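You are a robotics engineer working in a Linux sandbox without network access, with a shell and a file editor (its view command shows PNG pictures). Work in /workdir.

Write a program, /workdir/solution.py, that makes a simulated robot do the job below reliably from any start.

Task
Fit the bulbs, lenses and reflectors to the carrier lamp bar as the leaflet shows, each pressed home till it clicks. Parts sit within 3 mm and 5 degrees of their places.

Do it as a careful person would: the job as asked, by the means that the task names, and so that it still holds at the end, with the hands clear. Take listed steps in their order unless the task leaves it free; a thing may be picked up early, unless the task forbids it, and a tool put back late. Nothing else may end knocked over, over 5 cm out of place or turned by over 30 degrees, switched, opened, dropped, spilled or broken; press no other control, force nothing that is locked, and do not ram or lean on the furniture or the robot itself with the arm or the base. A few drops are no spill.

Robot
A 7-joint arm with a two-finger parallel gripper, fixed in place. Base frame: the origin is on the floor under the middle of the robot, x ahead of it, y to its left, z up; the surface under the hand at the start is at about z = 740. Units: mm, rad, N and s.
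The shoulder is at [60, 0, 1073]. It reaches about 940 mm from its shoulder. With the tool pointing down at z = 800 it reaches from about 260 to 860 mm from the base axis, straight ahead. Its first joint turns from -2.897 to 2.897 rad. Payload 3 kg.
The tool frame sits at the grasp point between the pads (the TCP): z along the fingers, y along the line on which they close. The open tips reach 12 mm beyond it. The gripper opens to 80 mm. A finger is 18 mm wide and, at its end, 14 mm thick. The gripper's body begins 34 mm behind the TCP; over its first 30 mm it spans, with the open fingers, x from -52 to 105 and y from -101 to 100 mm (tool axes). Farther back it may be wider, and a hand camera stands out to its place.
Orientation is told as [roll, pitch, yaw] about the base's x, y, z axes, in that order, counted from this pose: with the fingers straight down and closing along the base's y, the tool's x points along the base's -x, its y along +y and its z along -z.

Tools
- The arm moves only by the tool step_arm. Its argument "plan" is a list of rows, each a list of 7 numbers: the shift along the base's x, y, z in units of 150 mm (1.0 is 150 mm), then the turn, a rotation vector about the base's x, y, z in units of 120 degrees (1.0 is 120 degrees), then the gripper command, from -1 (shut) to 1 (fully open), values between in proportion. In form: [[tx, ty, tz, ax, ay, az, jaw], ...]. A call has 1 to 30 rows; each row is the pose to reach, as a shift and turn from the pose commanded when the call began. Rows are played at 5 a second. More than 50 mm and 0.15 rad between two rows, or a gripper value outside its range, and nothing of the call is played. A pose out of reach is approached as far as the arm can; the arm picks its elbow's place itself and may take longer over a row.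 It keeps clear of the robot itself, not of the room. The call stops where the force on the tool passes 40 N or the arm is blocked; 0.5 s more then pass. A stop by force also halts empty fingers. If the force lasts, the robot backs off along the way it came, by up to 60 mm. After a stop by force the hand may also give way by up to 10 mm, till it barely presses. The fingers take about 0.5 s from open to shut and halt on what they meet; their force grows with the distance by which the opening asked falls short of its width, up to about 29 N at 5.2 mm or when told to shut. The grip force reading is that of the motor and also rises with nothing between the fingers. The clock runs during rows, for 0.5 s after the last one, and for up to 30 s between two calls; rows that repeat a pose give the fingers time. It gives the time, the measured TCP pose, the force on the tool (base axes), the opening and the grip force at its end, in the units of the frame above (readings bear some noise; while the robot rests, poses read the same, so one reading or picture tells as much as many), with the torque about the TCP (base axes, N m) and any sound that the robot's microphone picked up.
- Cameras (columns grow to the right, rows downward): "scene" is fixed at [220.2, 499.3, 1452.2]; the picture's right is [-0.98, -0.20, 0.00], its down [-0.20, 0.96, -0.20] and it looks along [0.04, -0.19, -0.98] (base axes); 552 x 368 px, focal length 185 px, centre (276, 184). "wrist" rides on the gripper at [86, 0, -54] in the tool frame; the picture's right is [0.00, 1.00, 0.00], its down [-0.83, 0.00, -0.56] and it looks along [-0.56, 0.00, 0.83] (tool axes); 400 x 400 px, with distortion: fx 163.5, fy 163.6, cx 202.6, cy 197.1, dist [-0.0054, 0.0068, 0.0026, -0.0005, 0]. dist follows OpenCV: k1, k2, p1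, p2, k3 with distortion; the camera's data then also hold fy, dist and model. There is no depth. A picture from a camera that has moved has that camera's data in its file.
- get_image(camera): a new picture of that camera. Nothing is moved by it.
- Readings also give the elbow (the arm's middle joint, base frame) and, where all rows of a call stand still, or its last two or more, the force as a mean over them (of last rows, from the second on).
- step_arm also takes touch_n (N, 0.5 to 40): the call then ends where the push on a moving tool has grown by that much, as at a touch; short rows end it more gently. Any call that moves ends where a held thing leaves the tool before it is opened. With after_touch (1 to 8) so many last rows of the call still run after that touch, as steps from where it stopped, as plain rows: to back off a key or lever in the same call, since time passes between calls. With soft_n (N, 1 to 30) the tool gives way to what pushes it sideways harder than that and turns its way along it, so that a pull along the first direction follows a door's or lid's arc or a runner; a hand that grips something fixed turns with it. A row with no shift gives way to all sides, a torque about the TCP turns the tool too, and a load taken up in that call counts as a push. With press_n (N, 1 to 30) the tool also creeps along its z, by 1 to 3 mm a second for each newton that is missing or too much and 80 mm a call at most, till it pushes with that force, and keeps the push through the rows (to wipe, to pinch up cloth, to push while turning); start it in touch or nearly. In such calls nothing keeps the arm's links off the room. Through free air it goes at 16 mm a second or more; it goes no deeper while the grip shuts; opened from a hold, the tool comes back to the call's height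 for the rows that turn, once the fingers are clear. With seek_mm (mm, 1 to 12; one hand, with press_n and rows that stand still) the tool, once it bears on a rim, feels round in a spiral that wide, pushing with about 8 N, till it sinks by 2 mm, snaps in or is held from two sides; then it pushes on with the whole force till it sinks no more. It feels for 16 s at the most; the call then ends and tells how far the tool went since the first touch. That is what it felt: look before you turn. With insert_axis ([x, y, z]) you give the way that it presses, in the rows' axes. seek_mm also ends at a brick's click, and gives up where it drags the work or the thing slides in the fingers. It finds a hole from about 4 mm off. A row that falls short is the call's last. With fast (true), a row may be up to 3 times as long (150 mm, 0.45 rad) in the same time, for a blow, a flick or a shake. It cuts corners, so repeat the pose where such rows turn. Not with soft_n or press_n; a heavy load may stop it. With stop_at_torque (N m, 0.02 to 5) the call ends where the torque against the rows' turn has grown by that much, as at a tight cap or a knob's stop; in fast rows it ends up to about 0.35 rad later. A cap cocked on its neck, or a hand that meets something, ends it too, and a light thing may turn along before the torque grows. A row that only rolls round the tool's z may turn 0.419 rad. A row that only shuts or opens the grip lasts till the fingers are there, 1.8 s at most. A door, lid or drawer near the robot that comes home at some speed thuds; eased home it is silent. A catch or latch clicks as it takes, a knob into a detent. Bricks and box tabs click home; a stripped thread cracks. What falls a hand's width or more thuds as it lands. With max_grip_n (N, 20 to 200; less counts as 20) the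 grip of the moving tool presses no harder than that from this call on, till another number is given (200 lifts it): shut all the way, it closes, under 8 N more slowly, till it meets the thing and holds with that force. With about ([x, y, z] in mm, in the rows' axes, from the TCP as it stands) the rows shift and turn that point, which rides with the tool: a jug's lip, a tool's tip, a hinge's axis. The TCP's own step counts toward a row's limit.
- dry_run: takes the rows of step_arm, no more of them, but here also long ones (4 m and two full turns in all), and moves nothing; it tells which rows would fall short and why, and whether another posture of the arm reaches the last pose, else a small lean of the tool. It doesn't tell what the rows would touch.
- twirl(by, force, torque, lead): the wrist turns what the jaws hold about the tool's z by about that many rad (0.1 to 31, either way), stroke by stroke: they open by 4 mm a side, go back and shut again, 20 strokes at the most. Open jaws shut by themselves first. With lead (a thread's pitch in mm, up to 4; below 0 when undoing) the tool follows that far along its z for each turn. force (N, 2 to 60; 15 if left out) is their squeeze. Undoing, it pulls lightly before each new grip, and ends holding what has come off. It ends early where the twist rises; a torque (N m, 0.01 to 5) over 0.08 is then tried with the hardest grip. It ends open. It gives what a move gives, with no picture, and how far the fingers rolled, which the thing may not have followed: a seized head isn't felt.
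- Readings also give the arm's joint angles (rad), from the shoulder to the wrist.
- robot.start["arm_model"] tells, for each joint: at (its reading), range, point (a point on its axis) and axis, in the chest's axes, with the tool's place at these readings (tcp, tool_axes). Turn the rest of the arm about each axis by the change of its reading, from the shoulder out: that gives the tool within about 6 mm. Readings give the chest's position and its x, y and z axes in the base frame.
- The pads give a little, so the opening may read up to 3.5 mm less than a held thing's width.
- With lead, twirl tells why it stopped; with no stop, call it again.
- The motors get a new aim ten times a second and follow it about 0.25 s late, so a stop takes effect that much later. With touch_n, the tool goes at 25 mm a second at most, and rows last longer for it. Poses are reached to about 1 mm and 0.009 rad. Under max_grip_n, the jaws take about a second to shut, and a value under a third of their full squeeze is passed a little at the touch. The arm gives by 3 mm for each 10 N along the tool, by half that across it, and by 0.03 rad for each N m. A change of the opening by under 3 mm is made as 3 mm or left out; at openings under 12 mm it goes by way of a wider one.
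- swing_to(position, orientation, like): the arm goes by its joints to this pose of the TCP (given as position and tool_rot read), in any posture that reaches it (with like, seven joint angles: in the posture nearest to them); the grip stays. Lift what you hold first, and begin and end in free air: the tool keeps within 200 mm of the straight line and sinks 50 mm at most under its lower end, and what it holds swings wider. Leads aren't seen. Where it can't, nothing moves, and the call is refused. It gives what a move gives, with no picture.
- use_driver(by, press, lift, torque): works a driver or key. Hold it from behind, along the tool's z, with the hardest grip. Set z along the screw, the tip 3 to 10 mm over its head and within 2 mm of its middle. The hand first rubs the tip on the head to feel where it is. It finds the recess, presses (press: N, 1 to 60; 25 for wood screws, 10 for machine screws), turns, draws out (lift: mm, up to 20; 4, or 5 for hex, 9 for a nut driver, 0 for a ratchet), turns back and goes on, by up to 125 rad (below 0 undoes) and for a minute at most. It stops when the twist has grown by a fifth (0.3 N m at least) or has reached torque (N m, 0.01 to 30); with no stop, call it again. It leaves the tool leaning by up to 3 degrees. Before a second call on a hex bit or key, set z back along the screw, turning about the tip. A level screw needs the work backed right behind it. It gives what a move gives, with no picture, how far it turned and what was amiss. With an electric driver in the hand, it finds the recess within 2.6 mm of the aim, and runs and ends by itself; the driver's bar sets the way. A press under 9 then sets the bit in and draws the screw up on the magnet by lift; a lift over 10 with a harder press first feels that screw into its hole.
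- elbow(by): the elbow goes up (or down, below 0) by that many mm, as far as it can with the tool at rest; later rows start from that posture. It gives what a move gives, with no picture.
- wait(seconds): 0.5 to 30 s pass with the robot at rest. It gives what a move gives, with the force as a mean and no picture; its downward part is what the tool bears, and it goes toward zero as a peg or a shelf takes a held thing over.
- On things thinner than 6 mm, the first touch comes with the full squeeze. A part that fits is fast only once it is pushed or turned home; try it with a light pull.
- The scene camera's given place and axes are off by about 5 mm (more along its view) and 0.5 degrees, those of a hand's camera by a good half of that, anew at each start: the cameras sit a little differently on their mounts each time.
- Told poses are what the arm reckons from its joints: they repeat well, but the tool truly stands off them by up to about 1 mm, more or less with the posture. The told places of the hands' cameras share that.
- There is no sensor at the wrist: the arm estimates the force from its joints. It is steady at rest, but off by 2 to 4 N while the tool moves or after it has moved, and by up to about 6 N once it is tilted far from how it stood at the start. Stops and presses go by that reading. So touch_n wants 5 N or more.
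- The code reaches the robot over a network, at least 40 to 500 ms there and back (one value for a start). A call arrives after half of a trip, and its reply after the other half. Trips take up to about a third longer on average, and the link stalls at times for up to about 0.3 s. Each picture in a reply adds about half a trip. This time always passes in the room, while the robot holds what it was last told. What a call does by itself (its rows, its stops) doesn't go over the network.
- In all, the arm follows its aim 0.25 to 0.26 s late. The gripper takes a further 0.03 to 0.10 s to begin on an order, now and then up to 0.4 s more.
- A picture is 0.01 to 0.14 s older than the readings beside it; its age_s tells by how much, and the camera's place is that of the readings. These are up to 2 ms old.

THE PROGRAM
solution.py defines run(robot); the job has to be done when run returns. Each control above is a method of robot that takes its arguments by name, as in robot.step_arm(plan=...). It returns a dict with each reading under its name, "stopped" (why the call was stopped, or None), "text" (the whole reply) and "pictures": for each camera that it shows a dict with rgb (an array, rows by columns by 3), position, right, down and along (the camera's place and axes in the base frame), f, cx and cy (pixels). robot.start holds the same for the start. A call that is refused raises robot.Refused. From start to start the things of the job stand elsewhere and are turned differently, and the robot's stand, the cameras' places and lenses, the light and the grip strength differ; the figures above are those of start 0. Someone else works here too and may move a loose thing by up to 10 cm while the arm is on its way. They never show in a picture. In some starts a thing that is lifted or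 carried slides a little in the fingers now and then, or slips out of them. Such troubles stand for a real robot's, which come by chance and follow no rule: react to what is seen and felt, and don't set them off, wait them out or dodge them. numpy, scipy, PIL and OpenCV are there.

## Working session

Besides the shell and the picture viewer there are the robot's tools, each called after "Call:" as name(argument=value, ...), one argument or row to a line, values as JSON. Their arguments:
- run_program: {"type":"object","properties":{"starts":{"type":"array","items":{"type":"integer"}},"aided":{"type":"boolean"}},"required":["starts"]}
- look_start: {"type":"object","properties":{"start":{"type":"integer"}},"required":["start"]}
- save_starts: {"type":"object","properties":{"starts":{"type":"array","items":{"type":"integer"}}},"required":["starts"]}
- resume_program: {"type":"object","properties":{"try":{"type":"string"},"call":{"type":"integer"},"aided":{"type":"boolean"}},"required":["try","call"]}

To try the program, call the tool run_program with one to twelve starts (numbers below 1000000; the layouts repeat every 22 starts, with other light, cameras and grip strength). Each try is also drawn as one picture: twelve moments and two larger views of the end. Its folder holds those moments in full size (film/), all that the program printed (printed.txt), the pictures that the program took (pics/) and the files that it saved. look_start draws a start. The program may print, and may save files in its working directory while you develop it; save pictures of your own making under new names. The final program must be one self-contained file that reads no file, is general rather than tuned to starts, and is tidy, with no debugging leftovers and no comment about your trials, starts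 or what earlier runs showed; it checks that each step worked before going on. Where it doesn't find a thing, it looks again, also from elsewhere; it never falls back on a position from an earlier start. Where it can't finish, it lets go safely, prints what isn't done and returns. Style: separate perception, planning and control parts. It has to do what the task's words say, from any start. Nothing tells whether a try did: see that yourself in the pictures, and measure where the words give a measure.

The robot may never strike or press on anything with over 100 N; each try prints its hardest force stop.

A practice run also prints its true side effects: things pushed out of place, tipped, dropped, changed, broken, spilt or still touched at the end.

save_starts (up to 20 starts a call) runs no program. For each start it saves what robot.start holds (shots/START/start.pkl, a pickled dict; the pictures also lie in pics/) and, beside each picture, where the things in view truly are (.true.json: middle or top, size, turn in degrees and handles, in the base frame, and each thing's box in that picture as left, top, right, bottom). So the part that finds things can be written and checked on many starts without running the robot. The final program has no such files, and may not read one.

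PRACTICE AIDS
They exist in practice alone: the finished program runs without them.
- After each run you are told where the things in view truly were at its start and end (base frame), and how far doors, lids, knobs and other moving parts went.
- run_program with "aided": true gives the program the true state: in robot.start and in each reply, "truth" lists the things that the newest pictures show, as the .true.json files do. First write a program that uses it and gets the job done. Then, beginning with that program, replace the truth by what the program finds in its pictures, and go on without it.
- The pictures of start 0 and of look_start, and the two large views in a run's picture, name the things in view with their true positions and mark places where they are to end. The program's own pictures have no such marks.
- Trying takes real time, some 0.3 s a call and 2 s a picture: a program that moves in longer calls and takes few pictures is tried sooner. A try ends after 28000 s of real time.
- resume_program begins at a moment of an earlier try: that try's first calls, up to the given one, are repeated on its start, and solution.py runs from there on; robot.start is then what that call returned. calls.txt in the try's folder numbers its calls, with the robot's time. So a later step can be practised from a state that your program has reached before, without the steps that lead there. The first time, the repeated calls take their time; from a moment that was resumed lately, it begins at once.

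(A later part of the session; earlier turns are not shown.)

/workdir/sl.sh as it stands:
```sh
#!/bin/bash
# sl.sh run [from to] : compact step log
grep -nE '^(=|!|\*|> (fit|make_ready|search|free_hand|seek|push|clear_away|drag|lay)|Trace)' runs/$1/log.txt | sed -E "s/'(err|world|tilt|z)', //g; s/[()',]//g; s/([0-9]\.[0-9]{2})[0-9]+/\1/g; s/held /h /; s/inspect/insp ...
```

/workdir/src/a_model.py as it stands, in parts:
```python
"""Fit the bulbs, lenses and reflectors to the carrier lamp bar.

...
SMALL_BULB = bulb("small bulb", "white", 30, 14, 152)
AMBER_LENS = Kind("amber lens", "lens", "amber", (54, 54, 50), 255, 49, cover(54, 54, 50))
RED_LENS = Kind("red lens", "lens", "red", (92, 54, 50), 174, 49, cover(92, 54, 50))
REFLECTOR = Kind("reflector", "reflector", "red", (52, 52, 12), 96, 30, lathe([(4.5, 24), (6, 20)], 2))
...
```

```bash
cd /workdir; python summ.py runs/022* | grep -v 'slipped out\|^ *$' | tr -s ' \n' ' ' | sed 's/022_start/\n/g; s/ [0-9]*:DROP/\n  D/g; s/reflector/R/g; s/amber lens/A/g; s/red lens/L/g'
```

```text
47 (touch 0.9 tip 0.5)
  D A 243 -22 98:A [283 -162 34] tilt 164 true 168 [-1 2 2] m 155:A [283 -127 27] tilt 90 true 90 [1 1 -0] m 206:A [264 -111 25] tilt 0 true 0 [-0 1 -0] p|
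  D L -83 -42 314:L [-55 -70 45] tilt 93 true 90 [0 3 18] 337: right L: the L is not between the fingers 362:L [-54 -69 48] tilt 97 true 90 [2 3 20] 387: right L: the L is not between the fingers 412:L [-53 -72 27] tilt 90 true 90 [1 -1 -0] p|
  D R -60 -45 525:R None true 180 [-28 -26 -24] (x532)ss 618: left R: the R did not click, 7.5 mm over its seat m 654:R [-240 -146 6] tilt 0 true 0 [-0 0 -0] 700:R None true 180 [-39 -323 -24] (x704) 728:R None true 0 [-24 -130 -0] (x732) 757:R [176 52 26] tilt 90 true 180 [194 -114 -5] C 767: left R: the hand has no room at the R C 783: left R: the hand has no room at the R p|CRASH909 bar [0.7 0.8 0.36] insp 224.5 
54 (touch 1.4 tip 0.9)
  D A 142 -43 99:A [75 -88 33] tilt 160 true 160 [0 0 1] m 156:A [-385 -22 27] tilt 90 true 90 [0 -1 0] m 209:A [-383 -20 25] tilt 0 true 0 [2 -1 0] p|
  D L -152 -53 310:L [-138 -164 38] tilt 180 true 177 [-0 -0 -1] m 369:L [-312 -148 46] tilt 90 true 90 [1 -1 0] mR389 424:L [-313 -146 25] tilt 0 true 0 [1 1 0] p|
  D R 171 -19 535:R [170 -63 18] tilt 31 true 31 [-0 -0 1] m 592:R [246 -111 6] tilt 0 true 0 [1 0 0] p|
  D L 153 -56 700:L [195 -94 27] tilt 90 true 90 [1 0 0] m 757:L [247 -113 46] tilt 90 true 90 [-0 -2 0] m 808:L [247 -112 27] tilt 90 true 0 [-1 -1 2] m 858:L [248 -112 46] tilt 90 true 90 [-2 -2 0] m 909:L [245 -111 25] tilt 0 true 0 [1 1 0] p| bar [0.8 0.6 0.06] insp 2.5 
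56 (touch 0.7 tip 0.9)
  D R 59 -42 103:R [59 -63 19] tilt 31 true 31 [-1 -0 1] m 160:R [193 -202 6] tilt 0 true 0 [0 0 0] p|
  D L -95 -22 269:L [-93 -17 48] tilt 90 true 0 [1 -1 -1] m 327:L [-238 -111 46] tilt 90 true 90 [1 -0 0] m 378:L [-241 -112 27] tilt 90 true 0 [-1 0 2] m 432:L None true 90 [15 -62 -21] 437: left L: the arm was held up on its way m 577:L [-335 -151 25] tilt 180 true 180 [1 0 0] 599:L None true 180 [7 -4 0] (x606)mR624 660:L [-330 -130 46] tilt 90 true 90 [1 2 0] m 711:L [-328 -131 25] tilt 0 true 0 [1 0 0] p|
  D A -28 -47 812:A [30 -89 27] tilt 90 true 90 [1 -0 0] mR840R844 877:A [-239 -113 25] tilt 0 true 0 [2 1 0] p|
  D L -2 -60 981:L [-54 -114 41] tilt 90 true 90 [-0 1 0] mR1011R1014R1016 1049:L [-239 -113 46] tilt 90 true 90 [2 1 0] m 1102:L [-240 -114 25] tilt 0 true 0 [0 1 0] p| bar [0.8 0.4 0.37] insp 2.1 
57 (touch 0.7 tip 0.6)(x54)
  D R 75 -47 114:R [76 -93 13] tilt 159 true 160 [1 -1 -2] m 175:R [336 -111 26] tilt 90 true 90 [1 -1 1] m 229:R [337 -112 6] tilt 0 true 0 [0 -0 -0] p|
  D L -46 -40 335:L [-11 -81 27] tilt 90 true 90 [1 -1 -0] m 392:L [337 -111 46] tilt 90 true 90 [2 -2 -0] m 444:L [336 -110 25] tilt 0 true 0 [0 -0 -0] p|
  D A -256 -41 546:A [-199 -97 33] tilt 106 true 108 [2 -0 -0] R561R565m 608:A [-364 -40 25] tilt 0 true 0 [3 -0 -0] p|
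  D A 212 -59 708:A [191 -177 33] tilt 164 true 165 [0 -0 2] m 771:A [337 -112 27] tilt 90 true 90 [1 -1 -0] m 824:A [337 -111 25] tilt 0 true 0 [1 -0 -0] p| bar [1.6 0.4 0.11] insp 2.8 
58 (touch 1.0 tip 0.7)(x53)
  D R 81 -31 112:R [81 -31 32] tilt 0 true 0 [1 0 2] m 170:R [242 -107 6] tilt 0 true 0 [1 1 -0] p|
  D R 156 -17 286:R [159 -57 20] tilt 36 true 38 [-1 -0 -1] m 342:R [246 -128 6] tilt 0 true 0 [1 0 -0] p|
  D A 150 -21 450:A [188 -92 27] tilt 90 true 90 [1 1 -0] m 508:A [245 -111 25] tilt 0 true 0 [0 0 -0] p|
  D L -192 -54 608:L [-189 -85 27] tilt 90 true 90 [2 1 -0] m 667:L [245 -116 46] tilt 90 true 90 [-3 -3 -0] m 720:L [390 -38 25] tilt 0 true 0 [1 1 -0] p| bar [1.2 0.8 0.09] insp 4.3 
59 (touch 0.9 tip 0.9)
  D L -5 -38 100:L [-14 -89 35] tilt 68 true 68 [-1 -1 1] m 158:L [-330 -129 46] tilt 90 true 90 [2 0 0] m 210:L [-330 -129 25] tilt 0 true 0 [1 0 0] p|
  D R 23 -28 317:R [23 -27 33] tilt 0 true 0 [1 -0 3] m 374:R [-332 -130 6] tilt 0 true 0 [0 1 0] p|
  D L 39 -36 483:L [37 -33 50] tilt 0 true 0 [2 -1 1] m 542:L [-347 -130 25] tilt 0 true 0 [3 0 0] p|
  D A 83 -21 649:A [-9 -90 33] tilt 163 true 164 [0 0 2] m 707:A [-349 -128 27] tilt 90 true 90 [1 1 0] m 758:A [-347 -129 25] tilt 0 true 0 [1 0 0] p| bar [0.9 0.8 0.08] insp 2.1 
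60 (touch 1.2 tip 0.5)
  D R -122 -31 104:R [-123 -79 6] tilt 180 true 180 [0 1 -0] m 160:R [336 -200 6] tilt 180 true 180 [1 1 -0] m 216:R [338 -200 26] tilt 90 true 90 [0 0 -0] m 268:R [336 -201 6] tilt 0 true 0 [0 1 -0] p|
  D L -97 -27 375:L [-97 -25 49] tilt 90 true 0 [1 -2 -0] m 431:L [335 -164 46] tilt 90 true 90 [0 1 -0] m 484:L [336 -164 25] tilt 0 true 0 [1 1 -0] p|
  D L -174 -24 587:L [-166 -75 44] tilt 87 true 87 [-1 -2 2] m 647:L [-241 -111 46] tilt 90 true 90 [-0 -0 -0] m 698:L [-239 -110 25] tilt 0 true 0 [1 0 -0] p|
  D R 2 -16 810:R [1 -15 33] tilt 0 true 0 [0 1 3] m 866:R [300 -147 6] tilt 0 true 0 [1 1 -0] p| bar [0.5 0.8 0.18] insp 2.2 
61 (touch 1.2 tip 0.8)
  D A 240 -15 97:A [205 148 25] tilt 180 true 180 [0 2 0] m 156:A [229 122 27] tilt 90 true 90 [-0 1 0] R166R169R171m 215:A [229 121 25] tilt 0 true 0 [-0 1 0] p|
  D R -180 -61 326:R [-184 86 6] tilt 0 true 0 [1 1 0] p|
  D A -232 -32 438:A [-199 92 27] tilt 90 true 90 [-0 0 0] m 497:A [-241 86 25] tilt 0 true 0 [-0 -0 0] p|
  D R -114 -37 599:R [-113 87 6] tilt 180 true 180 [-0 0 0] m 655:R [-258 175 6] tilt 180 true 180 [1 0 0] mR681 717:R [-258 176 26] tilt 90 true 90 [-1 0 -0] m 769:R [-259 177 26] tilt 90 true 90 [0 1 0] m 821:R [-258 176 6] tilt 0 true 0 [0 0 -0] p| bar [0.5 0.7 0.41] insp 1.7 
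62 (touch 1.0 tip 1.2)
  D A 8 -50 98:A [-20 100 33] tilt 164 true 164 [0 -0 0] m 156:A [84 213 27] tilt 90 true 90 [-0 0 0] m 209:A [83 85 25] tilt 0 true 0 [0 -1 0] p|
  D A -114 -51 313:A [-151 142 40] tilt 180 true 180 [0 0 1] m 371:A [-313 104 27] tilt 90 true 90 [1 0 0] m 422:A [-329 121 25] tilt 0 true 0 [0 2 0] p|
  D L 168 -27 523:L [184 64 45] tilt 30 true 23 [-0 0 3] m 580:L [301 176 25] tilt 0 true 0 [2 -0 0] p|
  D L -49 -25 690:L [-30 71 40] tilt 18 true 19 [1 -1 0] m 748:L [300 174 25] tilt 0 true 0 [2 -1 0] p| bar [1. 0.8 0.39] insp 1.9 
63 (touch 1.4 tip 1.4)(x53)
  D L 132 -39 109:L [78 -66 52] tilt 71 true 68 [0 1 1] m 166:L [-240 -109 25] tilt 0 true 0 [2 1 1] p|
  D R 104 -19 279:R [103 -21 37] tilt 0 true 11 [-1 1 4] m 335:R [-242 -113 6] tilt 0 true 0 [-0 1 1] p|
  D L 162 -55 444:L [180 -104 37] tilt 108 true 108 [1 1 1] m 502:L [370 -55 46] tilt 90 true 90 [-0 3 1] m 555:L [371 -58 25] tilt 0 true 0 [-0 2 1] p|STOP623 650:A [-470 -77 25] tilt 0 true 0 [1 0 1]
  D A 27 -20 710:A [-2 -29 50] tilt 0 true 0 [-0 -1 2] m 769:A [-239 -111 25] tilt 0 true 0 [1 -1 1] p| bar [0.8 0.5 0.06] insp 3.1 
66 (touch 1.8 tip 1.2)
  D R 258 -29 102:R [256 -62 19] tilt 33 true 31 [0 -0 1] m 158:R [390 -20 6] tilt 0 true 0 [1 0 0] p|THUD241
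  D A -111 -49 269:A [-138 -188 32] tilt 164 true 165 [1 1 2] mR295R299 332:A [-240 -147 27] tilt 90 true 90 [1 1 0] m 383:A [-257 -165 25] tilt 0 true 0 [1 -1 0] p|
  D R 13 -60 489:R [55 -78 6] tilt 180 true 180 [-1 -3 0] R504R508m 556:R [-255 -156 26] tilt 90 true 90 [-0 -0 0] m 608:R [-257 -169 26] tilt 90 true 90 [1 0 0] m 662:R [-259 -166 6] tilt 0 true 0 [0 1 0] p|
  D L 95 -58 807:L [94 -118 40] tilt 90 true 90 [-0 0 -1] m 864:L [390 -20 46] tilt 90 true 90 [2 -1 0] m 914:L [390 -18 25] tilt 0 true 0 [1 -0 0] p| bar [0.8 0.5 0.27] insp 3.1 
68 (touch 0.8 tip 0.1)(x53)
  D R -167 -37 117:R [-166 -103 6] tilt 180 true 180 [-0 0 -1] R134R138m 186:R [-222 -233 26] tilt 90 true 90 [1 -0 -1] m 240:R [-237 -225 26] tilt 90 true 90 [-1 -1 -1] m 295:R [-222 -238 6] tilt 0 true 0 [-1 -0 -1] p|
  D A -102 -59 404:A [-91 -151 25] tilt 180 None m 460:A [-132 -129 27] tilt 90 true 90 [-1 0 -1] m 514:A [-114 -112 25] tilt 0 true 0 [-1 -1 -1] p|
  D L -153 -31 618:L [-119 -115 27] tilt 90 true 90 [0 -2 -1] m 678:L [-113 -110 46] tilt 90 true 90 [1 -1 -1] m 729:L [-95 -112 25] tilt 0 true 0 [-1 -1 -1] p|
  D L 80 -23 830:L [79 -29 50] tilt 90 true 0 [1 -0 0] m 891:L [-96 -110 46] tilt 90 true 90 [1 0 -1] mR910 947:L [-114 -112 25] tilt 0 true 0 [-1 -1 -1] p| bar [0.5 1.3 0.27] insp 1.7 
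```

```bash
cd /workdir && ./sl.sh 022_start47 | tail -32; tail -22 runs/022_start47/log.txt | cut -c1-200
```

```text
758:= insp True reflector [720.7 397.5 765.5] q0.00 [193.7 -113.5 -4.5] 62 180
760:= insp True reflector [720.7 397.5 765.5] q0.00 [193.7 -113.5 -4.5] 62 180
761:> make_ready reflector [720.7 397.5 765.5] 145 q0.00 -1
764:> clear_away   reflector [720.7 397.5 765.5] 145 q0.00
766:!  make_ready the hand has no room at the reflector call 562
767:*  left reflector: the hand has no room at the reflector
768:> free_hand
773:= bar [557.8 483.4] -44.31 [0.2 -0.6] -0.31 11
774:> search reflector
776:= insp True reflector [720.7 397.5 765.5] q0.00 [193.7 -113.5 -4.5] 62 180
777:> make_ready reflector [720.7 397.5 765.5] 145 q0.00 -1
780:> clear_away   reflector [720.7 397.5 765.5] 145 q0.00
782:!  make_ready the hand has no room at the reflector call 565
783:*  left reflector: the hand has no room at the reflector
784:> free_hand
789:= bar [557.8 483.4] -44.31 [0.3 -0.6] -0.31 11
790:> search reflector
795:= insp True reflector [283.9 545.8 745.7] q0.93 [-0.1 -0.2 -0.3] 69 0
805:= felt 1.0
810:= h lifted reflector [-0.2 -0.2 0.4] [0.3 0.1 -0.4] 0
814:= h moved reflector [0.5 -0.4 0.7] [0.5 -0.4 -0.7] 0
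820:= felt 2.6
821:> push
829:= insert reflector off [-0.2 0.3 0.6]
838:= bar [557.9 483.3] -44.33 [0.4 -0.5] -0.33 10
839:> fit red lens -1
840:> search red lens
891:= insp True reflector [720.7 397.5 765.5] q0.00 [193.7 -113.5 -4.5] 62 180
893:= insp True red lens [469.7 468.3 766.7] q0.00 [0.7 -0.7 -0.3] -1 90
894:> make_ready red lens [469.7 468.3 766.7] 132 q0.00 -1
907:= h lifted red lens [-0.8 0.2 0.2] [-0.7 0.4 0.4] 90
909:Traceback most recent call last:
    try: r = f(self, *a, **k)
             ~^^^^^^^^^^^^^^^
  File "solution.py", line 1988, in make_ready
    elif moved := self.move_part(part, ready=True) or self.move_part(part, ready=True, cramped=True):
                  ~~~~~~~~~~~~~~^^^^^^^^^^^^^^^^^^
  File "solution.py", line 2122, in g
    try: r = f(self, *a, **k)
             ~^^^^^^^^^^^^^^^
  File "solution.py", line 1962, in move_part
    self.hand.take(part, grasp)
    ~~~~~~~~~~~~~~^^^^^^^^^^^^^
  File "solution.py", line 2182, in dropping
    hand.travel(reach); arm.shift(rng.uniform(0, 20) * UP); arm.jaws(80.0); arm.jaws(0.0)
    ~~~~~~~~~~~^^^^^^^
  File "solution.py", line 2122, in g
    try: r = f(self, *a, **k)
             ~^^^^^^^^^^^^^^^
  File "solution.py", line 1609, in travel
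    route = self.planner.route(arm.joints, reach.posture, max(arm.width, arm.opening), self.load)
                                           ^^^^^^^^^^^^^
AttributeError: 'NoneType' object has no attribute 'posture'
```

```bash
cd /workdir && ls && wc -l src/* && cat build.sh && cat src/a_model.py
```

```text
__pycache__
build.sh
cal.pkl
cam.py
cl.sh
col.pkl
col.py
dev
e1.py
e2.py
e3.py
e4.py
ed.py
exp_drop.py
exp_slip.py
fitbar.py
lay.py
leaf.pkl
m1.py
mont.py
moved.py
pics
reach.py
runs
shots
show.py
sl.sh
smoke.py
solution.py
src
src_v1
src_v2
src_v3
start0
summ.py
t_acc.py
t_bar0.py
t_bar1.py
t_bar2.py
t_blk.py
t_col.py
t_common.py
t_crop.py
t_dbg.py
t_dense.py
t_dense2.py
t_det.py
t_drop.py
t_dv.py
t_ex.py
t_fail.py
t_fit.py
t_fit2.py
t_h.py
t_hm.py
t_l.py
t_leaf.py
t_lost.py
t_near.py
t_parts.py
t_plan.py
t_rib.py
t_rib2.py
t_right.py
t_shape.py
t_sim.py
t_stray.py
t_surv.py
t_var.py
v
   306 src/a_model.py
   724 src/b_perception.py
   491 src/c_planning.py
   231 src/d_control.py
   334 src/e_job.py
    77 src/z_dev.py
  2163 total
#!/bin/bash
# build.sh [final | extra files]
cd /workdir
if [ "$1" = final ]; then cat src/[a-e]_*.py > solution.py; else cat src/[a-e]_*.py src/z_dev.py "$@" > solution.py; fi
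python -m py_compile solution.py && wc -l solution.py
python -u smoke.py
"""Fit the bulbs, lenses and reflectors to the carrier lamp bar.

The file has five parts: geometry and models, perception, planning, control and the job.
Units are mm, rad and N; places are in the robot's base frame unless a name says otherwise.
"""
import itertools
from dataclasses import dataclass, field, replace

import cv2
import numpy as np
from scipy.ndimage import map_coordinates
from scipy.spatial.transform import Rotation

# ======================================================================================
# Geometry and models
# ======================================================================================

UP = np.array([0.0, 0.0, 1.0])
FINGERS_DOWN = np.diag([-1.0, 1.0, -1.0])
CUBE_TURNS = Rotation.create_group("O").as_matrix().round()
TABLE_GUESS = 740.0
deg = np.radians


def turn(vector):
    return Rotation.from_rotvec(vector).as_matrix()


def turn_of(matrix):
    return Rotation.from_matrix(matrix).as_rotvec()


def about_x(angle):
    return turn([angle, 0.0, 0.0])


def about_y(angle):
    return turn([0.0, angle, 0.0])


def about_z(angle):
    return turn([0.0, 0.0, angle])


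def heading(angle):
    return np.array([np.cos(angle), np.sin(angle), 0.0])


def bearing(vector):
    return float(np.arctan2(vector[1], vector[0]))


def wrap(angle, period=2 * np.pi):
    return (angle + period / 2) % period - period / 2


def ramp(value, low, high):
    return np.clip((value - low) / (high - low), 0.0, 1.0)


def flat_distance(a, b):
    return float(np.hypot(a[0] - b[0], a[1] - b[1]))


def hand_axes(yaw, pitch=0.0, roll=0.0):
    """Tool axes; a positive pitch lifts the camera and points the fingers against the yaw."""
    return about_z(yaw) @ about_x(roll) @ about_y(pitch) @ FINGERS_DOWN


@dataclass(frozen=True, eq=False)
class Pose:
    p: np.ndarray
    R: np.ndarray

    def __call__(self, points):
        return np.asarray(points, float) @ self.R.T + self.p

    def __matmul__(self, other):
        return Pose(self(other.p), self.R @ other.R)

    def inverse(self):
        return Pose(-self.R.T @ self.p, self.R.T)

    def local(self, points):
        return (np.asarray(points, float) - self.p) @ self.R

    def shifted(self, vector):
        return Pose(self.p + vector, self.R)

    @property
    def yaw(self):
        return bearing(self.R[:, 0])


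def flat_pose(x, y, z, yaw):
    return Pose(np.array([x, y, z], float), about_z(yaw))


def box_corners(low, high):
    return np.array(list(itertools.product(*zip(low, high))), float)


def ring(radius, count=16):
    angles = np.arange(count) * 2 * np.pi / count
    return radius * np.c_[np.cos(angles), np.sin(angles)]


def lathe(profile, axis):
    """Corners of a body of revolution, from (place along the axis, radius) pairs."""
    return np.vstack([np.insert(ring(radius), axis, at, axis=1) for at, radius in profile])


def cover(length, width, height, edge=2.0):
    """Corners of a lens: a box with bevelled upper and upright edges."""
    x, y, z = length / 2, width / 2, height / 2
    return np.vstack([box_corners((-x, edge - y, -z), (x, y - edge, z - edge)),
                      box_corners((edge - x, -y, -z), (x - edge, y, z - edge)),
                      box_corners((edge - x, edge - y, z), (x - edge, y - edge, z))])


@dataclass(frozen=True, eq=False)
class Kind:
    """A kind of part. Its frame lies in its middle; a bulb's x runs from stem to glass."""
    name: str
    family: str
    colour: str
    size: tuple
    station: float          # distance of its place from the middle of the bar
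    seat: float             # height of its middle over the table, once fitted
    shell: np.ndarray       # corners of the coloured piece
    cap: tuple = ()         # corners of the dark or metal pieces

    def depth(self, facing):
        """How far its lowest point lies under its middle, when it is turned like this."""
        if self.family == "reflector":
            return float(-(REFLECTOR_BODY @ facing[2]).min())
        return float(abs(facing[2]) @ self.size / 2)

    def lies(self):
        """The ways in which a cover may rest on the table, each turned so that the pads can close on it along y."""
        if self.family == "reflector":
            return [about_y(deg(tip)) @ about_z(deg(spin)) for tip in range(0, 360, 90) for spin in range(0, 360, 15)]
        return [R for R in CUBE_TURNS if abs(R[1]) @ self.size < 80]

    def turns_needed(self, facing):
        """How many quarter turns by the hand bring it upright, from the face on which it would settle."""
        axis = abs(facing[2]).argmax()
        if axis == 2:
            return 0 if facing[2, 2] > 0 else 2
        return 1 if self.size[1 - axis] < 80 else 2


def bulb(name, colour, length, width, station):
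    tip, radius = -length / 2, width / 2
    glass = lathe([(tip + 13, 6), (tip + 13 + 0.35 * radius, radius), (-tip - 0.65 * radius, radius),
                   (-tip - 0.15 * radius, 0.6 * radius), (-tip, 0.2 * radius)], 0)
    cap = lathe([(tip + 8, 6.5), (tip + 13, 6.5)], 0), lathe([(tip, 4), (tip + 8, 4.3)], 0)
    return Kind(name, "bulb", colour, (length, width, width), station, 30 + length / 2, glass, cap)


AMBER_BULB = bulb("amber bulb", "amber", 38, 19, 255)
LARGE_BULB = bulb("large bulb", "white", 38, 19, 196)
SMALL_BULB = bulb("small bulb", "white", 30, 14, 152)
AMBER_LENS = Kind("amber lens", "lens", "amber", (54, 54, 50), 255, 49, cover(54, 54, 50))
RED_LENS = Kind("red lens", "lens", "red", (92, 54, 50), 174, 49, cover(92, 54, 50))
REFLECTOR = Kind("reflector", "reflector", "red", (52, 52, 12), 96, 30, lathe([(4.5, 24), (6, 20)], 2))
REFLECTOR_BODY = lathe([(-6, 26), (4.5, 26), (6, 20)], 2)
BULBS = (AMBER_BULB, LARGE_BULB, SMALL_BULB)
COVERS = (AMBER_LENS, RED_LENS, REFLECTOR)
KINDS = BULBS + COVERS

# The leaflet's steps: bulbs on the left, bulbs on the right, covers on the left, covers on the right.
STEPS = [(kind, side) for group in (BULBS, COVERS) for side in (-1, 1) for kind in group]

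# The bar's frame lies on the table under its middle: x from left to right, y away from its lettering.
BAR_HALF = (290.0, 42.0)
BAR_TOP, PLATE_TOP, SOCKET_TOP = 24.0, 30.0, 38.0
PRINT_RISE = 0.5            # the edges that show lie this much over those heights
LABEL_HALF = (65.26, 25.2)
PLATES = ((232.4, 278.0), (132.3, 215.8))
PLATE_HALF_WIDTH = 23.2
SOCKET_RADIUS = 8.5
BULB_GRIP = 55.8            # the least height at which a fitted bulb is held, for the fingers to clear its socket
BLOCK_SIZE, BLOCK_PITCH = (136.0, 40.0, 14.0), 44.0
LEAFLET_HALF_WIDTH, LEAFLET_HEIGHT, LEAFLET_LEAN, LEAFLET_DEPTH = 210.0, 265.0, 134.0, 193.0

# The hand in the tool frame.
CAMERA_AT = np.array([86.0, 0.0, -54.0])
CAMERA_ALONG = np.array([-0.5625, 0.0, 0.8268])
FINGER_TIP, FINGER_HALF_WIDTH = 11.5, 9.0
BODY_BOXES = (((-24, -102, -100), (24, 102, -34)), ((-32, -50, -100), (32, 50, -42)),
              ((-53, -30, -88), (-24, 30, -46)), ((32, -20, -100), (66, 20, -72)),
              ((66, -24, -92), (96, 24, -49)), ((96, -24, -92), (106, 24, -58)))


def finger_boxes(opening):
    """Boxes (low, high) that enclose both fingers, in the tool frame."""
    gap = opening / 2
    pieces = ((0, 14.5, -5, FINGER_TIP), (8, 19, -11, -5), (10, 23, -16, -11), (10, 27, -34, -16))
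    return [((-9, min(s * (gap + a), s * (gap + b)), z0), (9, max(s * (gap + a), s * (gap + b)), z1))
            for s in (-1, 1) for a, b, z0, z1 in pieces]


class Solid:
    """A convex body: the places that lie behind all of its faces."""

    def __init__(self, pose, normals, offsets, radius):
        self.normals = np.asarray(normals, float) @ pose.R.T
        self.offsets = np.asarray(offsets, float) + self.normals @ pose.p
        self.middle, self.radius = pose.p, radius

    @classmethod
    def box(cls, pose, half):
        return cls(pose, np.vstack([np.eye(3), -np.eye(3)]), np.tile(half, 2), float(np.linalg.norm(half)))

    def distance(self, points):
        """At most the true distance, and below 0 inside."""
        return (points @ self.normals.T - self.offsets).max(-1)


NUDGED, FALLEN = 60.0, 230.0    # how far a part may stray


@dataclass(eq=False)
class Part:
    kind: Kind
    pose: Pose
    quality: float = 0.0    # how well the model matches the picture, 0 to 1
    detail: float = 0.0     # pixels per mm of that picture
    failures: int = 0       # how often handling it went wrong
    upset: bool = False     # it is tipped over, leans or lies on something
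    doubt: float = 0.0      # after a fall or a push it may lie in any way, and this far off its pose

    @property
    def merit(self):
        return self.quality + 0.25 * min(self.detail, 1.2)

    @property
    def floor(self):
        """The height of what it lies on."""
        return float(self.pose.p[2] - self.kind.depth(self.pose.R))

    def solid(self):
        half = np.array(self.kind.size) / 2
        if self.doubt:
            return Solid.box(Pose(self.pose.p, np.eye(3)), half.max() + np.array([8, 8, 30]))
        if self.kind.family != "reflector":
            return Solid.box(self.pose, half)
        normals = np.vstack([np.c_[ring(1.0, 12), np.zeros(12)], UP, -UP])
        return Solid(self.pose, normals, [half[0]] * 12 + [half[2]] * 2, half[0] + 2)


class Scene:
    """What is known of the table and the things on it."""

    def __init__(self, bar):
        self.bar = bar
        self.mount = np.zeros(6)    # mounting error of the hand's camera
        self.leaflet = None         # (pose at the middle of its front edge, half width)
        self.blocks = []
        self.loose = []
        self.fitted = []            # (kind, side) of the places that are filled
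        self.spots = None           # places on the table where a part may be laid

    @property
    def table(self):
        return float(self.bar.p[2])

    def place(self, kind, side, bar=None):
        """The pose in which a part sits on the bar."""
        upright = about_y(-np.pi / 2) if kind.family == "bulb" else np.eye(3)
        return (bar or self.bar) @ Pose(np.array([side * kind.station, 0.0, kind.seat]), upright)

    def upright(self, kind, spot):
        """A pose in which a part stands on the table at this spot."""
        return flat_pose(*spot[:2], self.table + kind.size[2] / 2, 0.0)

    def bar_solids(self):
        def block(x, half_x, half_y, top):
            return Solid.box(self.bar @ flat_pose(x, 0, top / 2, 0), (half_x, half_y, top / 2))
        solids = [block(0, *BAR_HALF, BAR_TOP)]
        for side in (-1, 1):
            solids += [block(side * 205, 73, PLATE_HALF_WIDTH, PLATE_TOP), block(side * 204, 60, 8.5, SOCKET_TOP),
                       block(side * REFLECTOR.station, 4.5, 4.5, 31.5)]
        return solids

    def fitted_solids(self, bar=None):
        return [Part(kind, self.place(kind, side, bar)).solid() for kind, side in self.fitted]

    def upset_solids(self):
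        return [part.solid() for part in self.loose if part.upset]

    def leaflet_solids(self):
        if self.leaflet is None:
            return []
        pose, half = self.leaflet
        front = np.array([0, -LEAFLET_HEIGHT, LEAFLET_LEAN]) / np.hypot(LEAFLET_HEIGHT, LEAFLET_LEAN)
        return [Solid(pose, [front, (1, 0, 0), (-1, 0, 0), (0, 1, 0), UP, -UP],
                      [0, half, half, LEAFLET_DEPTH, LEAFLET_HEIGHT, 0], half + 180)]

    def block_solids(self):
        return [Solid.box(pose, np.array(BLOCK_SIZE) / 2) for pose in self.blocks]

    def solids(self, without=()):
        loose = [part.solid() for part in self.loose if part not in without]
        return self.bar_solids() + self.fitted_solids() + self.leaflet_solids() + self.block_solids() + loose
```

```bash
cd /workdir && cat src/e_job.py
```

```text
# ======================================================================================
# The job
# ======================================================================================

def step_name(kind, side):
    return f"{'left' if side < 0 else 'right'} {kind.name}"


class Job:
    ATTEMPTS = 16   # rounds of looking and handling for each part

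    def __init__(self, robot):
        self.start = robot.start
        self.arm, self.kinematics = Arm(robot), Kinematics(robot.start)
        self.scene = self.planner = self.hand = None
        self.station = None     # the view of the whole bar
        self.tracker = None
        self.current = None     # the part that is being worked on
        self.searches = 0       # how often the whole table was searched in vain

    # ---- Getting to know the table ----

    def find_bar(self):
        """The bar's rough pose, from the first pictures or else from a look round."""
        arm, pictures = self.arm, self.start["pictures"]
        views = [View(pictures["scene"]), View(pictures["wrist"], arm.pose, arm.width)]
        bar = spot_bar(views, TABLE_GUESS, 0.3)
        home = bearing(arm.pose.p - self.kinematics.shoulder)
        for swing in (0, 40, 80, -40, -80):
            if bar is not None:
                break
            azimuth = home + deg(swing)
            place = np.array([*(self.kinematics.shoulder + 450 * heading(azimuth))[:2], TABLE_GUESS + 340])
            arm.swing(Pose(place, hand_axes(azimuth)), np.r_[azimuth, 0, 0, 2.2, 0, 1, 0])
            views.append(arm.picture())
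            bar = spot_bar(views, TABLE_GUESS, 0.3)
        if bar is None:
            raise Trouble("the lamp bar is nowhere in sight")
        return bar

    def facing_frame(self):
        """The bar's frame with y pointing away from the robot."""
        bar = self.scene.bar
        return bar if bar.R[:, 1] @ (bar.p - self.kinematics.shoulder) > 0 else Pose(bar.p, bar.R @ about_z(np.pi))

    def overviews(self):
        """Pictures from high over the near side of the table."""
        frame, shoulder, views = self.facing_frame(), self.kinematics.shoulder * [1, 1, 0], []
        for x in sorted((-360, -120, 120, 360), key=lambda x: x * np.sign(frame.local(self.arm.pose.p)[0]), reverse=True):
            out = frame([x, -110, 0]) * [1, 1, 0] - shoulder
            options = []
            for radius, pitch in itertools.product((1.0, 0.92, 0.84), (4, 12)):
                R = hand_axes(frame.yaw + np.pi / 2 - x / 1440, deg(pitch))
                place = shoulder + out * radius * min(1, 640 / np.linalg.norm(out)) + (self.scene.table + 290) * UP
                options.append((place + R @ CAMERA_AT, R, 30 * (1 - radius) + pitch / 4))
            reach = self.planner.view(options, self.arm.joints)
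            if reach is not None:
                views.append(self.hand.look(reach))
        return views

    def bar_views(self):
        """Near pictures of the bar from very different sides, which also show how the camera sits on the hand."""
        frame, views = self.facing_frame(), []
        sense = np.sign(frame.local(self.arm.pose.p)[0]) or 1.0
        for x, swing, pitch, distance in ((200, 0, -28, 230), (120, -80, 5, 190), (0, 0, 30, 190),
                                          (-120, 80, 5, 190), (-200, 0, -28, 230)):
            reach = self.planner.view_at(frame([sense * x, 0, BAR_TOP]), frame.yaw + deg(90 + sense * swing),
                                         deg(pitch), distance, self.arm.joints)
            if reach is not None:
                views.append(self.hand.look(reach))
        return views

    def survey(self):
        """Find the bar, the leaflet, the blocks and the parts, and calibrate the hand's camera."""
        self.scene = scene = Scene(self.find_bar())
        self.planner = Planner(self.kinematics, scene)
        self.hand = Hand(self.arm, self.planner)
        scene.leaflet = self.facing_frame() @ flat_pose(0, 110, 0, 0), 450.0    # all that it may take up
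        views = self.overviews()
        bar = spot_bar(views, scene.table, 0.35, scene.bar)
        if bar is None:
            raise Trouble("the lamp bar is not where it seemed to be")
        scene.bar, scene.mount, _ = fit_bar(views, right_way_round(views, bar), scene.mount)
        scene.leaflet = spot_leaflet(views, scene) or scene.leaflet
        views += self.bar_views()
        scene.bar, scene.mount, agreeing = fit_bar(views, scene.bar, scene.mount)
        if agreeing < 600:
            raise Trouble("the lamp bar could not be measured")
        if touch := self.planner.touching(scene.bar([0, 0, BAR_TOP]), self.arm.joints):
            felt = scene.bar.shifted((self.hand.touch(touch) - Hand.EARLY) * UP)
            self.hand.rise()
            scene.bar, scene.mount, _ = fit_bar(views, felt, scene.mount, height_slack=0.02)
        views = [view.mount(scene.mount) for view in views]
        scene.leaflet = spot_leaflet(views, scene) or scene.leaflet
        scene.blocks = spot_blocks(views, scene)
        scene.loose = merge_parts([part for view in views for part in spot_parts(view, scene)])
        self.check_bar()
        for part in [part for part in scene.loose if part.quality < SURE]:
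            self.inspect(part)
        scene.spots = table_spots(scene)

    def check_bar(self):
        """Look at the whole bar, always from the same pose, and follow it if it has shifted; gives the view."""
        scene, frame = self.scene, self.facing_frame()
        self.station = self.station or self.planner.view_at(frame([0, 35, 0]), frame.yaw + np.pi / 2, deg(26), 340,
                                                            self.arm.joints)
        if self.station is None:
            raise Trouble("the lamp bar can't be looked at")
        view = self.hand.look(self.station)
        self.tracker = self.tracker or BarTracker(view, scene.bar)
        bar = self.tracker.follow(view, scene)
        if bar is None:
            raise Trouble("the lamp bar is not seen well")
        scene.bar = bar
        update_parts(view, scene)
        return view

    def look_down_on(self, point, height=165.0, unlike=None):
        reach = self.planner.view_from_above(point, self.arm.joints, height, unlike)
        return reach and self.hand.look(reach)

    def examine(self, part):
        """The pose of a cover that may lie in any way, from a look all round; None if it isn't found."""
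        scene, kind, spot = self.scene, part.kind, part.pose.p
        if view := self.look_down_on(spot, 260.0):
            known = list(scene.loose)
            update_parts(view, scene)
            scene.loose = [other for other in scene.loose if other in known or other.kind is not kind]
            near = [stray for stray in spot_strays(view, scene, kind) if flat_distance(stray, spot) < part.doubt]
            spot = min(near, key=lambda stray: flat_distance(stray, part.pose.p), default=spot)
        part.pose, part.upset = scene.upright(kind, spot), False
        views = [self.look_down_on(spot, 150.0 + kind.size[0])]
        views += map(self.hand.look, self.planner.views_round(spot, 130.0 + kind.size[0], self.arm.joints))
        return measure_cover([view for view in views if view], scene, part)

    def measure_upright(self, part):
        """Measure a part that stands on the table from just above, if need be from two sides; False if it doesn't."""
        view = None
        for height in (165.0, 185.0):
            view = part in self.scene.loose and self.look_down_on(part.pose.p, height, view and view.hand)
            if not view:
                break
            aimed_at, part.quality, part.detail = part.pose.p, 0.0, 0.0
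            update_parts(view, self.scene)
            if part.quality > SURE and (flat_distance(part.pose.p, aimed_at) < 15 or height > 165):
                break
        if part.quality > SURE and part.kind is AMBER_LENS and view:
            part.pose = ribs_across(view, part)
        return part.quality > SURE

    def inspect(self, part):
        """Bring what is known of a part up to date; False if it isn't there."""
        scene, pose = self.scene, None
        if part.doubt and part.kind in COVERS:
            pose = self.examine(part)
        part.doubt = 0.0
        if pose is not None:
            part.pose = scene.upright(part.kind, pose.p)
            if is_upset(part.kind, pose, scene.table) or not self.measure_upright(part):
                part.pose, part.upset = pose, True
        elif not part.upset and not self.measure_upright(part):
            scene.loose = [other for other in scene.loose if other is not part]
        return part in scene.loose

    def search(self, kind):
        """Look over the table, beginning near the hand, until the loose parts of this kind are known."""
        scene, start = self.scene, self.arm.pose.p
        wanted = sum((kind, side) not in scene.fitted for side in (-1, 1))
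        aside, height = ((0, 240.0), (90, 190.0), (45, 290.0))[self.searches % 3]
        spots = [scene.bar([x, y, 0]) for x in range(-450 - aside, 541, 180) for y in (-150, 150)]
        alike = [part for part in scene.loose if part.kind.colour == kind.colour and part.kind is not kind]
        for target in sorted(spots, key=lambda spot: flat_distance(spot, start)) + alike:
            known = [part for part in scene.loose if part.kind is kind]
            if len(known) >= wanted and any(part.failures < 2 for part in known):
                return
            if isinstance(target, Part):
                self.inspect(target)
            elif view := self.look_down_on(target, height):
                update_parts(view, scene)
                for spot in spot_strays(view, scene, kind)[:2] if self.searches and kind in COVERS else []:
                    scene.loose.append(Part(kind, scene.upright(kind, spot), doubt=NUDGED))
                    self.inspect(scene.loose[-1])
        self.searches += 1

    # ---- Handling one part ----

    def choose_part(self, kind, side):
        """The loose part for this place: the one in hand so far, or the one that lies more to that side."""
        self.search(kind)
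        parts = [part for part in self.scene.loose if part.kind is kind]
        if not parts:
            raise Trouble(f"no loose {kind.name} is in sight")
        return min(parts, key=lambda part: (part.failures // 2, not part.upset, part is not self.current,
                                            -side * self.scene.bar.local(part.pose.p)[0]))

    def move_part(self, part, ready=False, avoid=None, cramped=False):
        """Lay a part where it can be fitted from, or away from the place avoid; gives it, or None if that can't be."""
        planner, layings = self.planner, []

        def can_lay(grasp):
            layings.append(planner.laying(grasp.load, grasp.posture, part.pose.p, ready, avoid, (part,)))
            return layings[-1]

        grasp = planner.pick(part, planner.moving_grasps(part, cramped), self.arm.joints, accept=can_lay,
                             gap=1.2 if cramped else Planner.GAP, patience=6)
        if grasp is None:
            return None
        self.hand.take(part, grasp)
        moved = self.hand.lay(layings[-1])
        moved.doubt = NUDGED if part.upset else 0.0
        return moved

    def clear_away(self, point, helps, keep):
        """Move a loose part near this place without which helps() holds; False if there is none."""
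        near = [part for part in self.scene.loose if part is not keep and flat_distance(part.pose.p, point) < 220]
        near.sort(key=lambda part: flat_distance(part.pose.p, point))
        groups = [(part,) for part in near] + list(itertools.combinations(near[:4], 2)) + [tuple(near)]
        blockers = dict.fromkeys(part for group in groups if helps(group) for part in group)
        return any(not self.inspect(part) or self.move_part(part, avoid=point) for part in blockers)

    def make_ready(self, part, side):
        """Do one thing that brings a part nearer to being fitted, when it can't be as it lies."""
        planner, place = self.planner, self.scene.place(part.kind, side)

        def fits(without):
            return planner.fitting(planner.usual_grasp(part.kind).load, side, self.arm.joints, (part, *without))

        def grips(without):
            return planner.pick(part, planner.moving_grasps(part), self.arm.joints, without)

        if not fits(()):
            if not self.clear_away(place.p, fits, part):
                raise Trouble(f"the hand has no room at the place of the {part.kind.name}")
        elif moved := self.move_part(part, ready=True) or self.move_part(part, ready=True, cramped=True):
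            self.current = moved
        elif not grips(()) and self.clear_away(part.pose.p, grips, part):
            pass
        elif drag := part.kind in COVERS and not part.upset and planner.dragging(part, self.arm.joints):
            self.hand.drag(part, *drag)
        elif moved := self.move_part(part, cramped=True):
            self.current = moved
        else:
            raise Trouble(f"the hand has no room at the {part.kind.name}")

    def try_to_fit(self, kind, side):
        """One round: look at a part, then fit it or make it ready for that."""
        planner, hand = self.planner, self.hand
        self.current = part = self.choose_part(kind, side)
        if not self.inspect(part) or part.kind is not kind:
            return
        grasp = planner.pick_to_fit(part, side, self.arm.joints)
        if grasp is None:
            self.make_ready(part, side)
            return
        hand.take(part, grasp)
        reach = planner.fitting(hand.load, side, self.arm.joints) or planner.fitting(grasp.load, side, grasp.posture)
        hand.travel(reach)
        hand.insert(reach.pose)
        self.scene.fitted.append((kind, side))
        hand.let_go(8.0)
        self.confirm(kind, side)

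    def confirm(self, kind, side):
        """See that a part has stayed in its place, looking more closely in doubt."""
        def shows(view):
            part = Part(kind, self.scene.place(kind, side))
            return not view or colour_share(view, part, ~view.free)[0] > 0.35

        if not shows(self.check_bar()) and not shows(self.look_down_on(self.scene.place(kind, side).p, 200.0)):
            self.scene.fitted.remove((kind, side))
            raise Trouble(f"the {kind.name} has not stayed in its place")

    def free_hand(self):
        """Raise the hand and lay down whatever it holds."""
        hand, planner = self.hand, self.planner
        if hand.load is None:
            self.arm.jaws(max(self.arm.opening, min(80.0, self.arm.width + 10)))
        hand.rise()
        if hand.load is not None:
            start = hand.load, self.arm.joints, self.arm.pose.p
            reach = planner.laying(*start, ready=True) or planner.laying(*start)
            if reach is None:
                raise Trouble("there is no free spot on the table")
            self.current = hand.lay(reach)
            self.current.doubt = NUDGED

    def fit(self, kind, side):
        troubled = False
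        for _ in range(self.ATTEMPTS):
            try:
                if troubled:
                    self.free_hand()
                for part in [part for part in self.scene.loose if part.doubt]:
                    self.inspect(part)
                if troubled:
                    self.check_bar()
                troubled = False
                if (kind, side) not in self.scene.fitted:
                    self.try_to_fit(kind, side)
                if (kind, side) in self.scene.fitted:
                    return
            except Trouble as trouble:
                print(f"{step_name(kind, side)}: {trouble}")
                troubled = True
                if self.current is not None:
                    self.current.failures += 1
        raise Trouble(f"the {step_name(kind, side)} could not be fitted")

    def work(self):
        self.survey()
        for kind, side in STEPS:
            self.fit(kind, side)

    def give_up(self):
        """Leave the hand empty and clear of the work, as far as that can be done."""
        for _ in range(3 if self.hand else 0):
            try:
                self.free_hand()
                return
            except Trouble as trouble:
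                print(f"While letting go: {trouble}")


def run(robot):
    job = Job(robot)
    try:
        job.work()
    except (Trouble, robot.Refused) as trouble:
        print(f"Stopped: {trouble}.")
        job.give_up()
    open_steps = [step_name(*step) for step in STEPS if job.scene is None or step not in job.scene.fitted]
    print("Not done: " + ", ".join(open_steps) if open_steps else "All parts are fitted and clicked home.")
```

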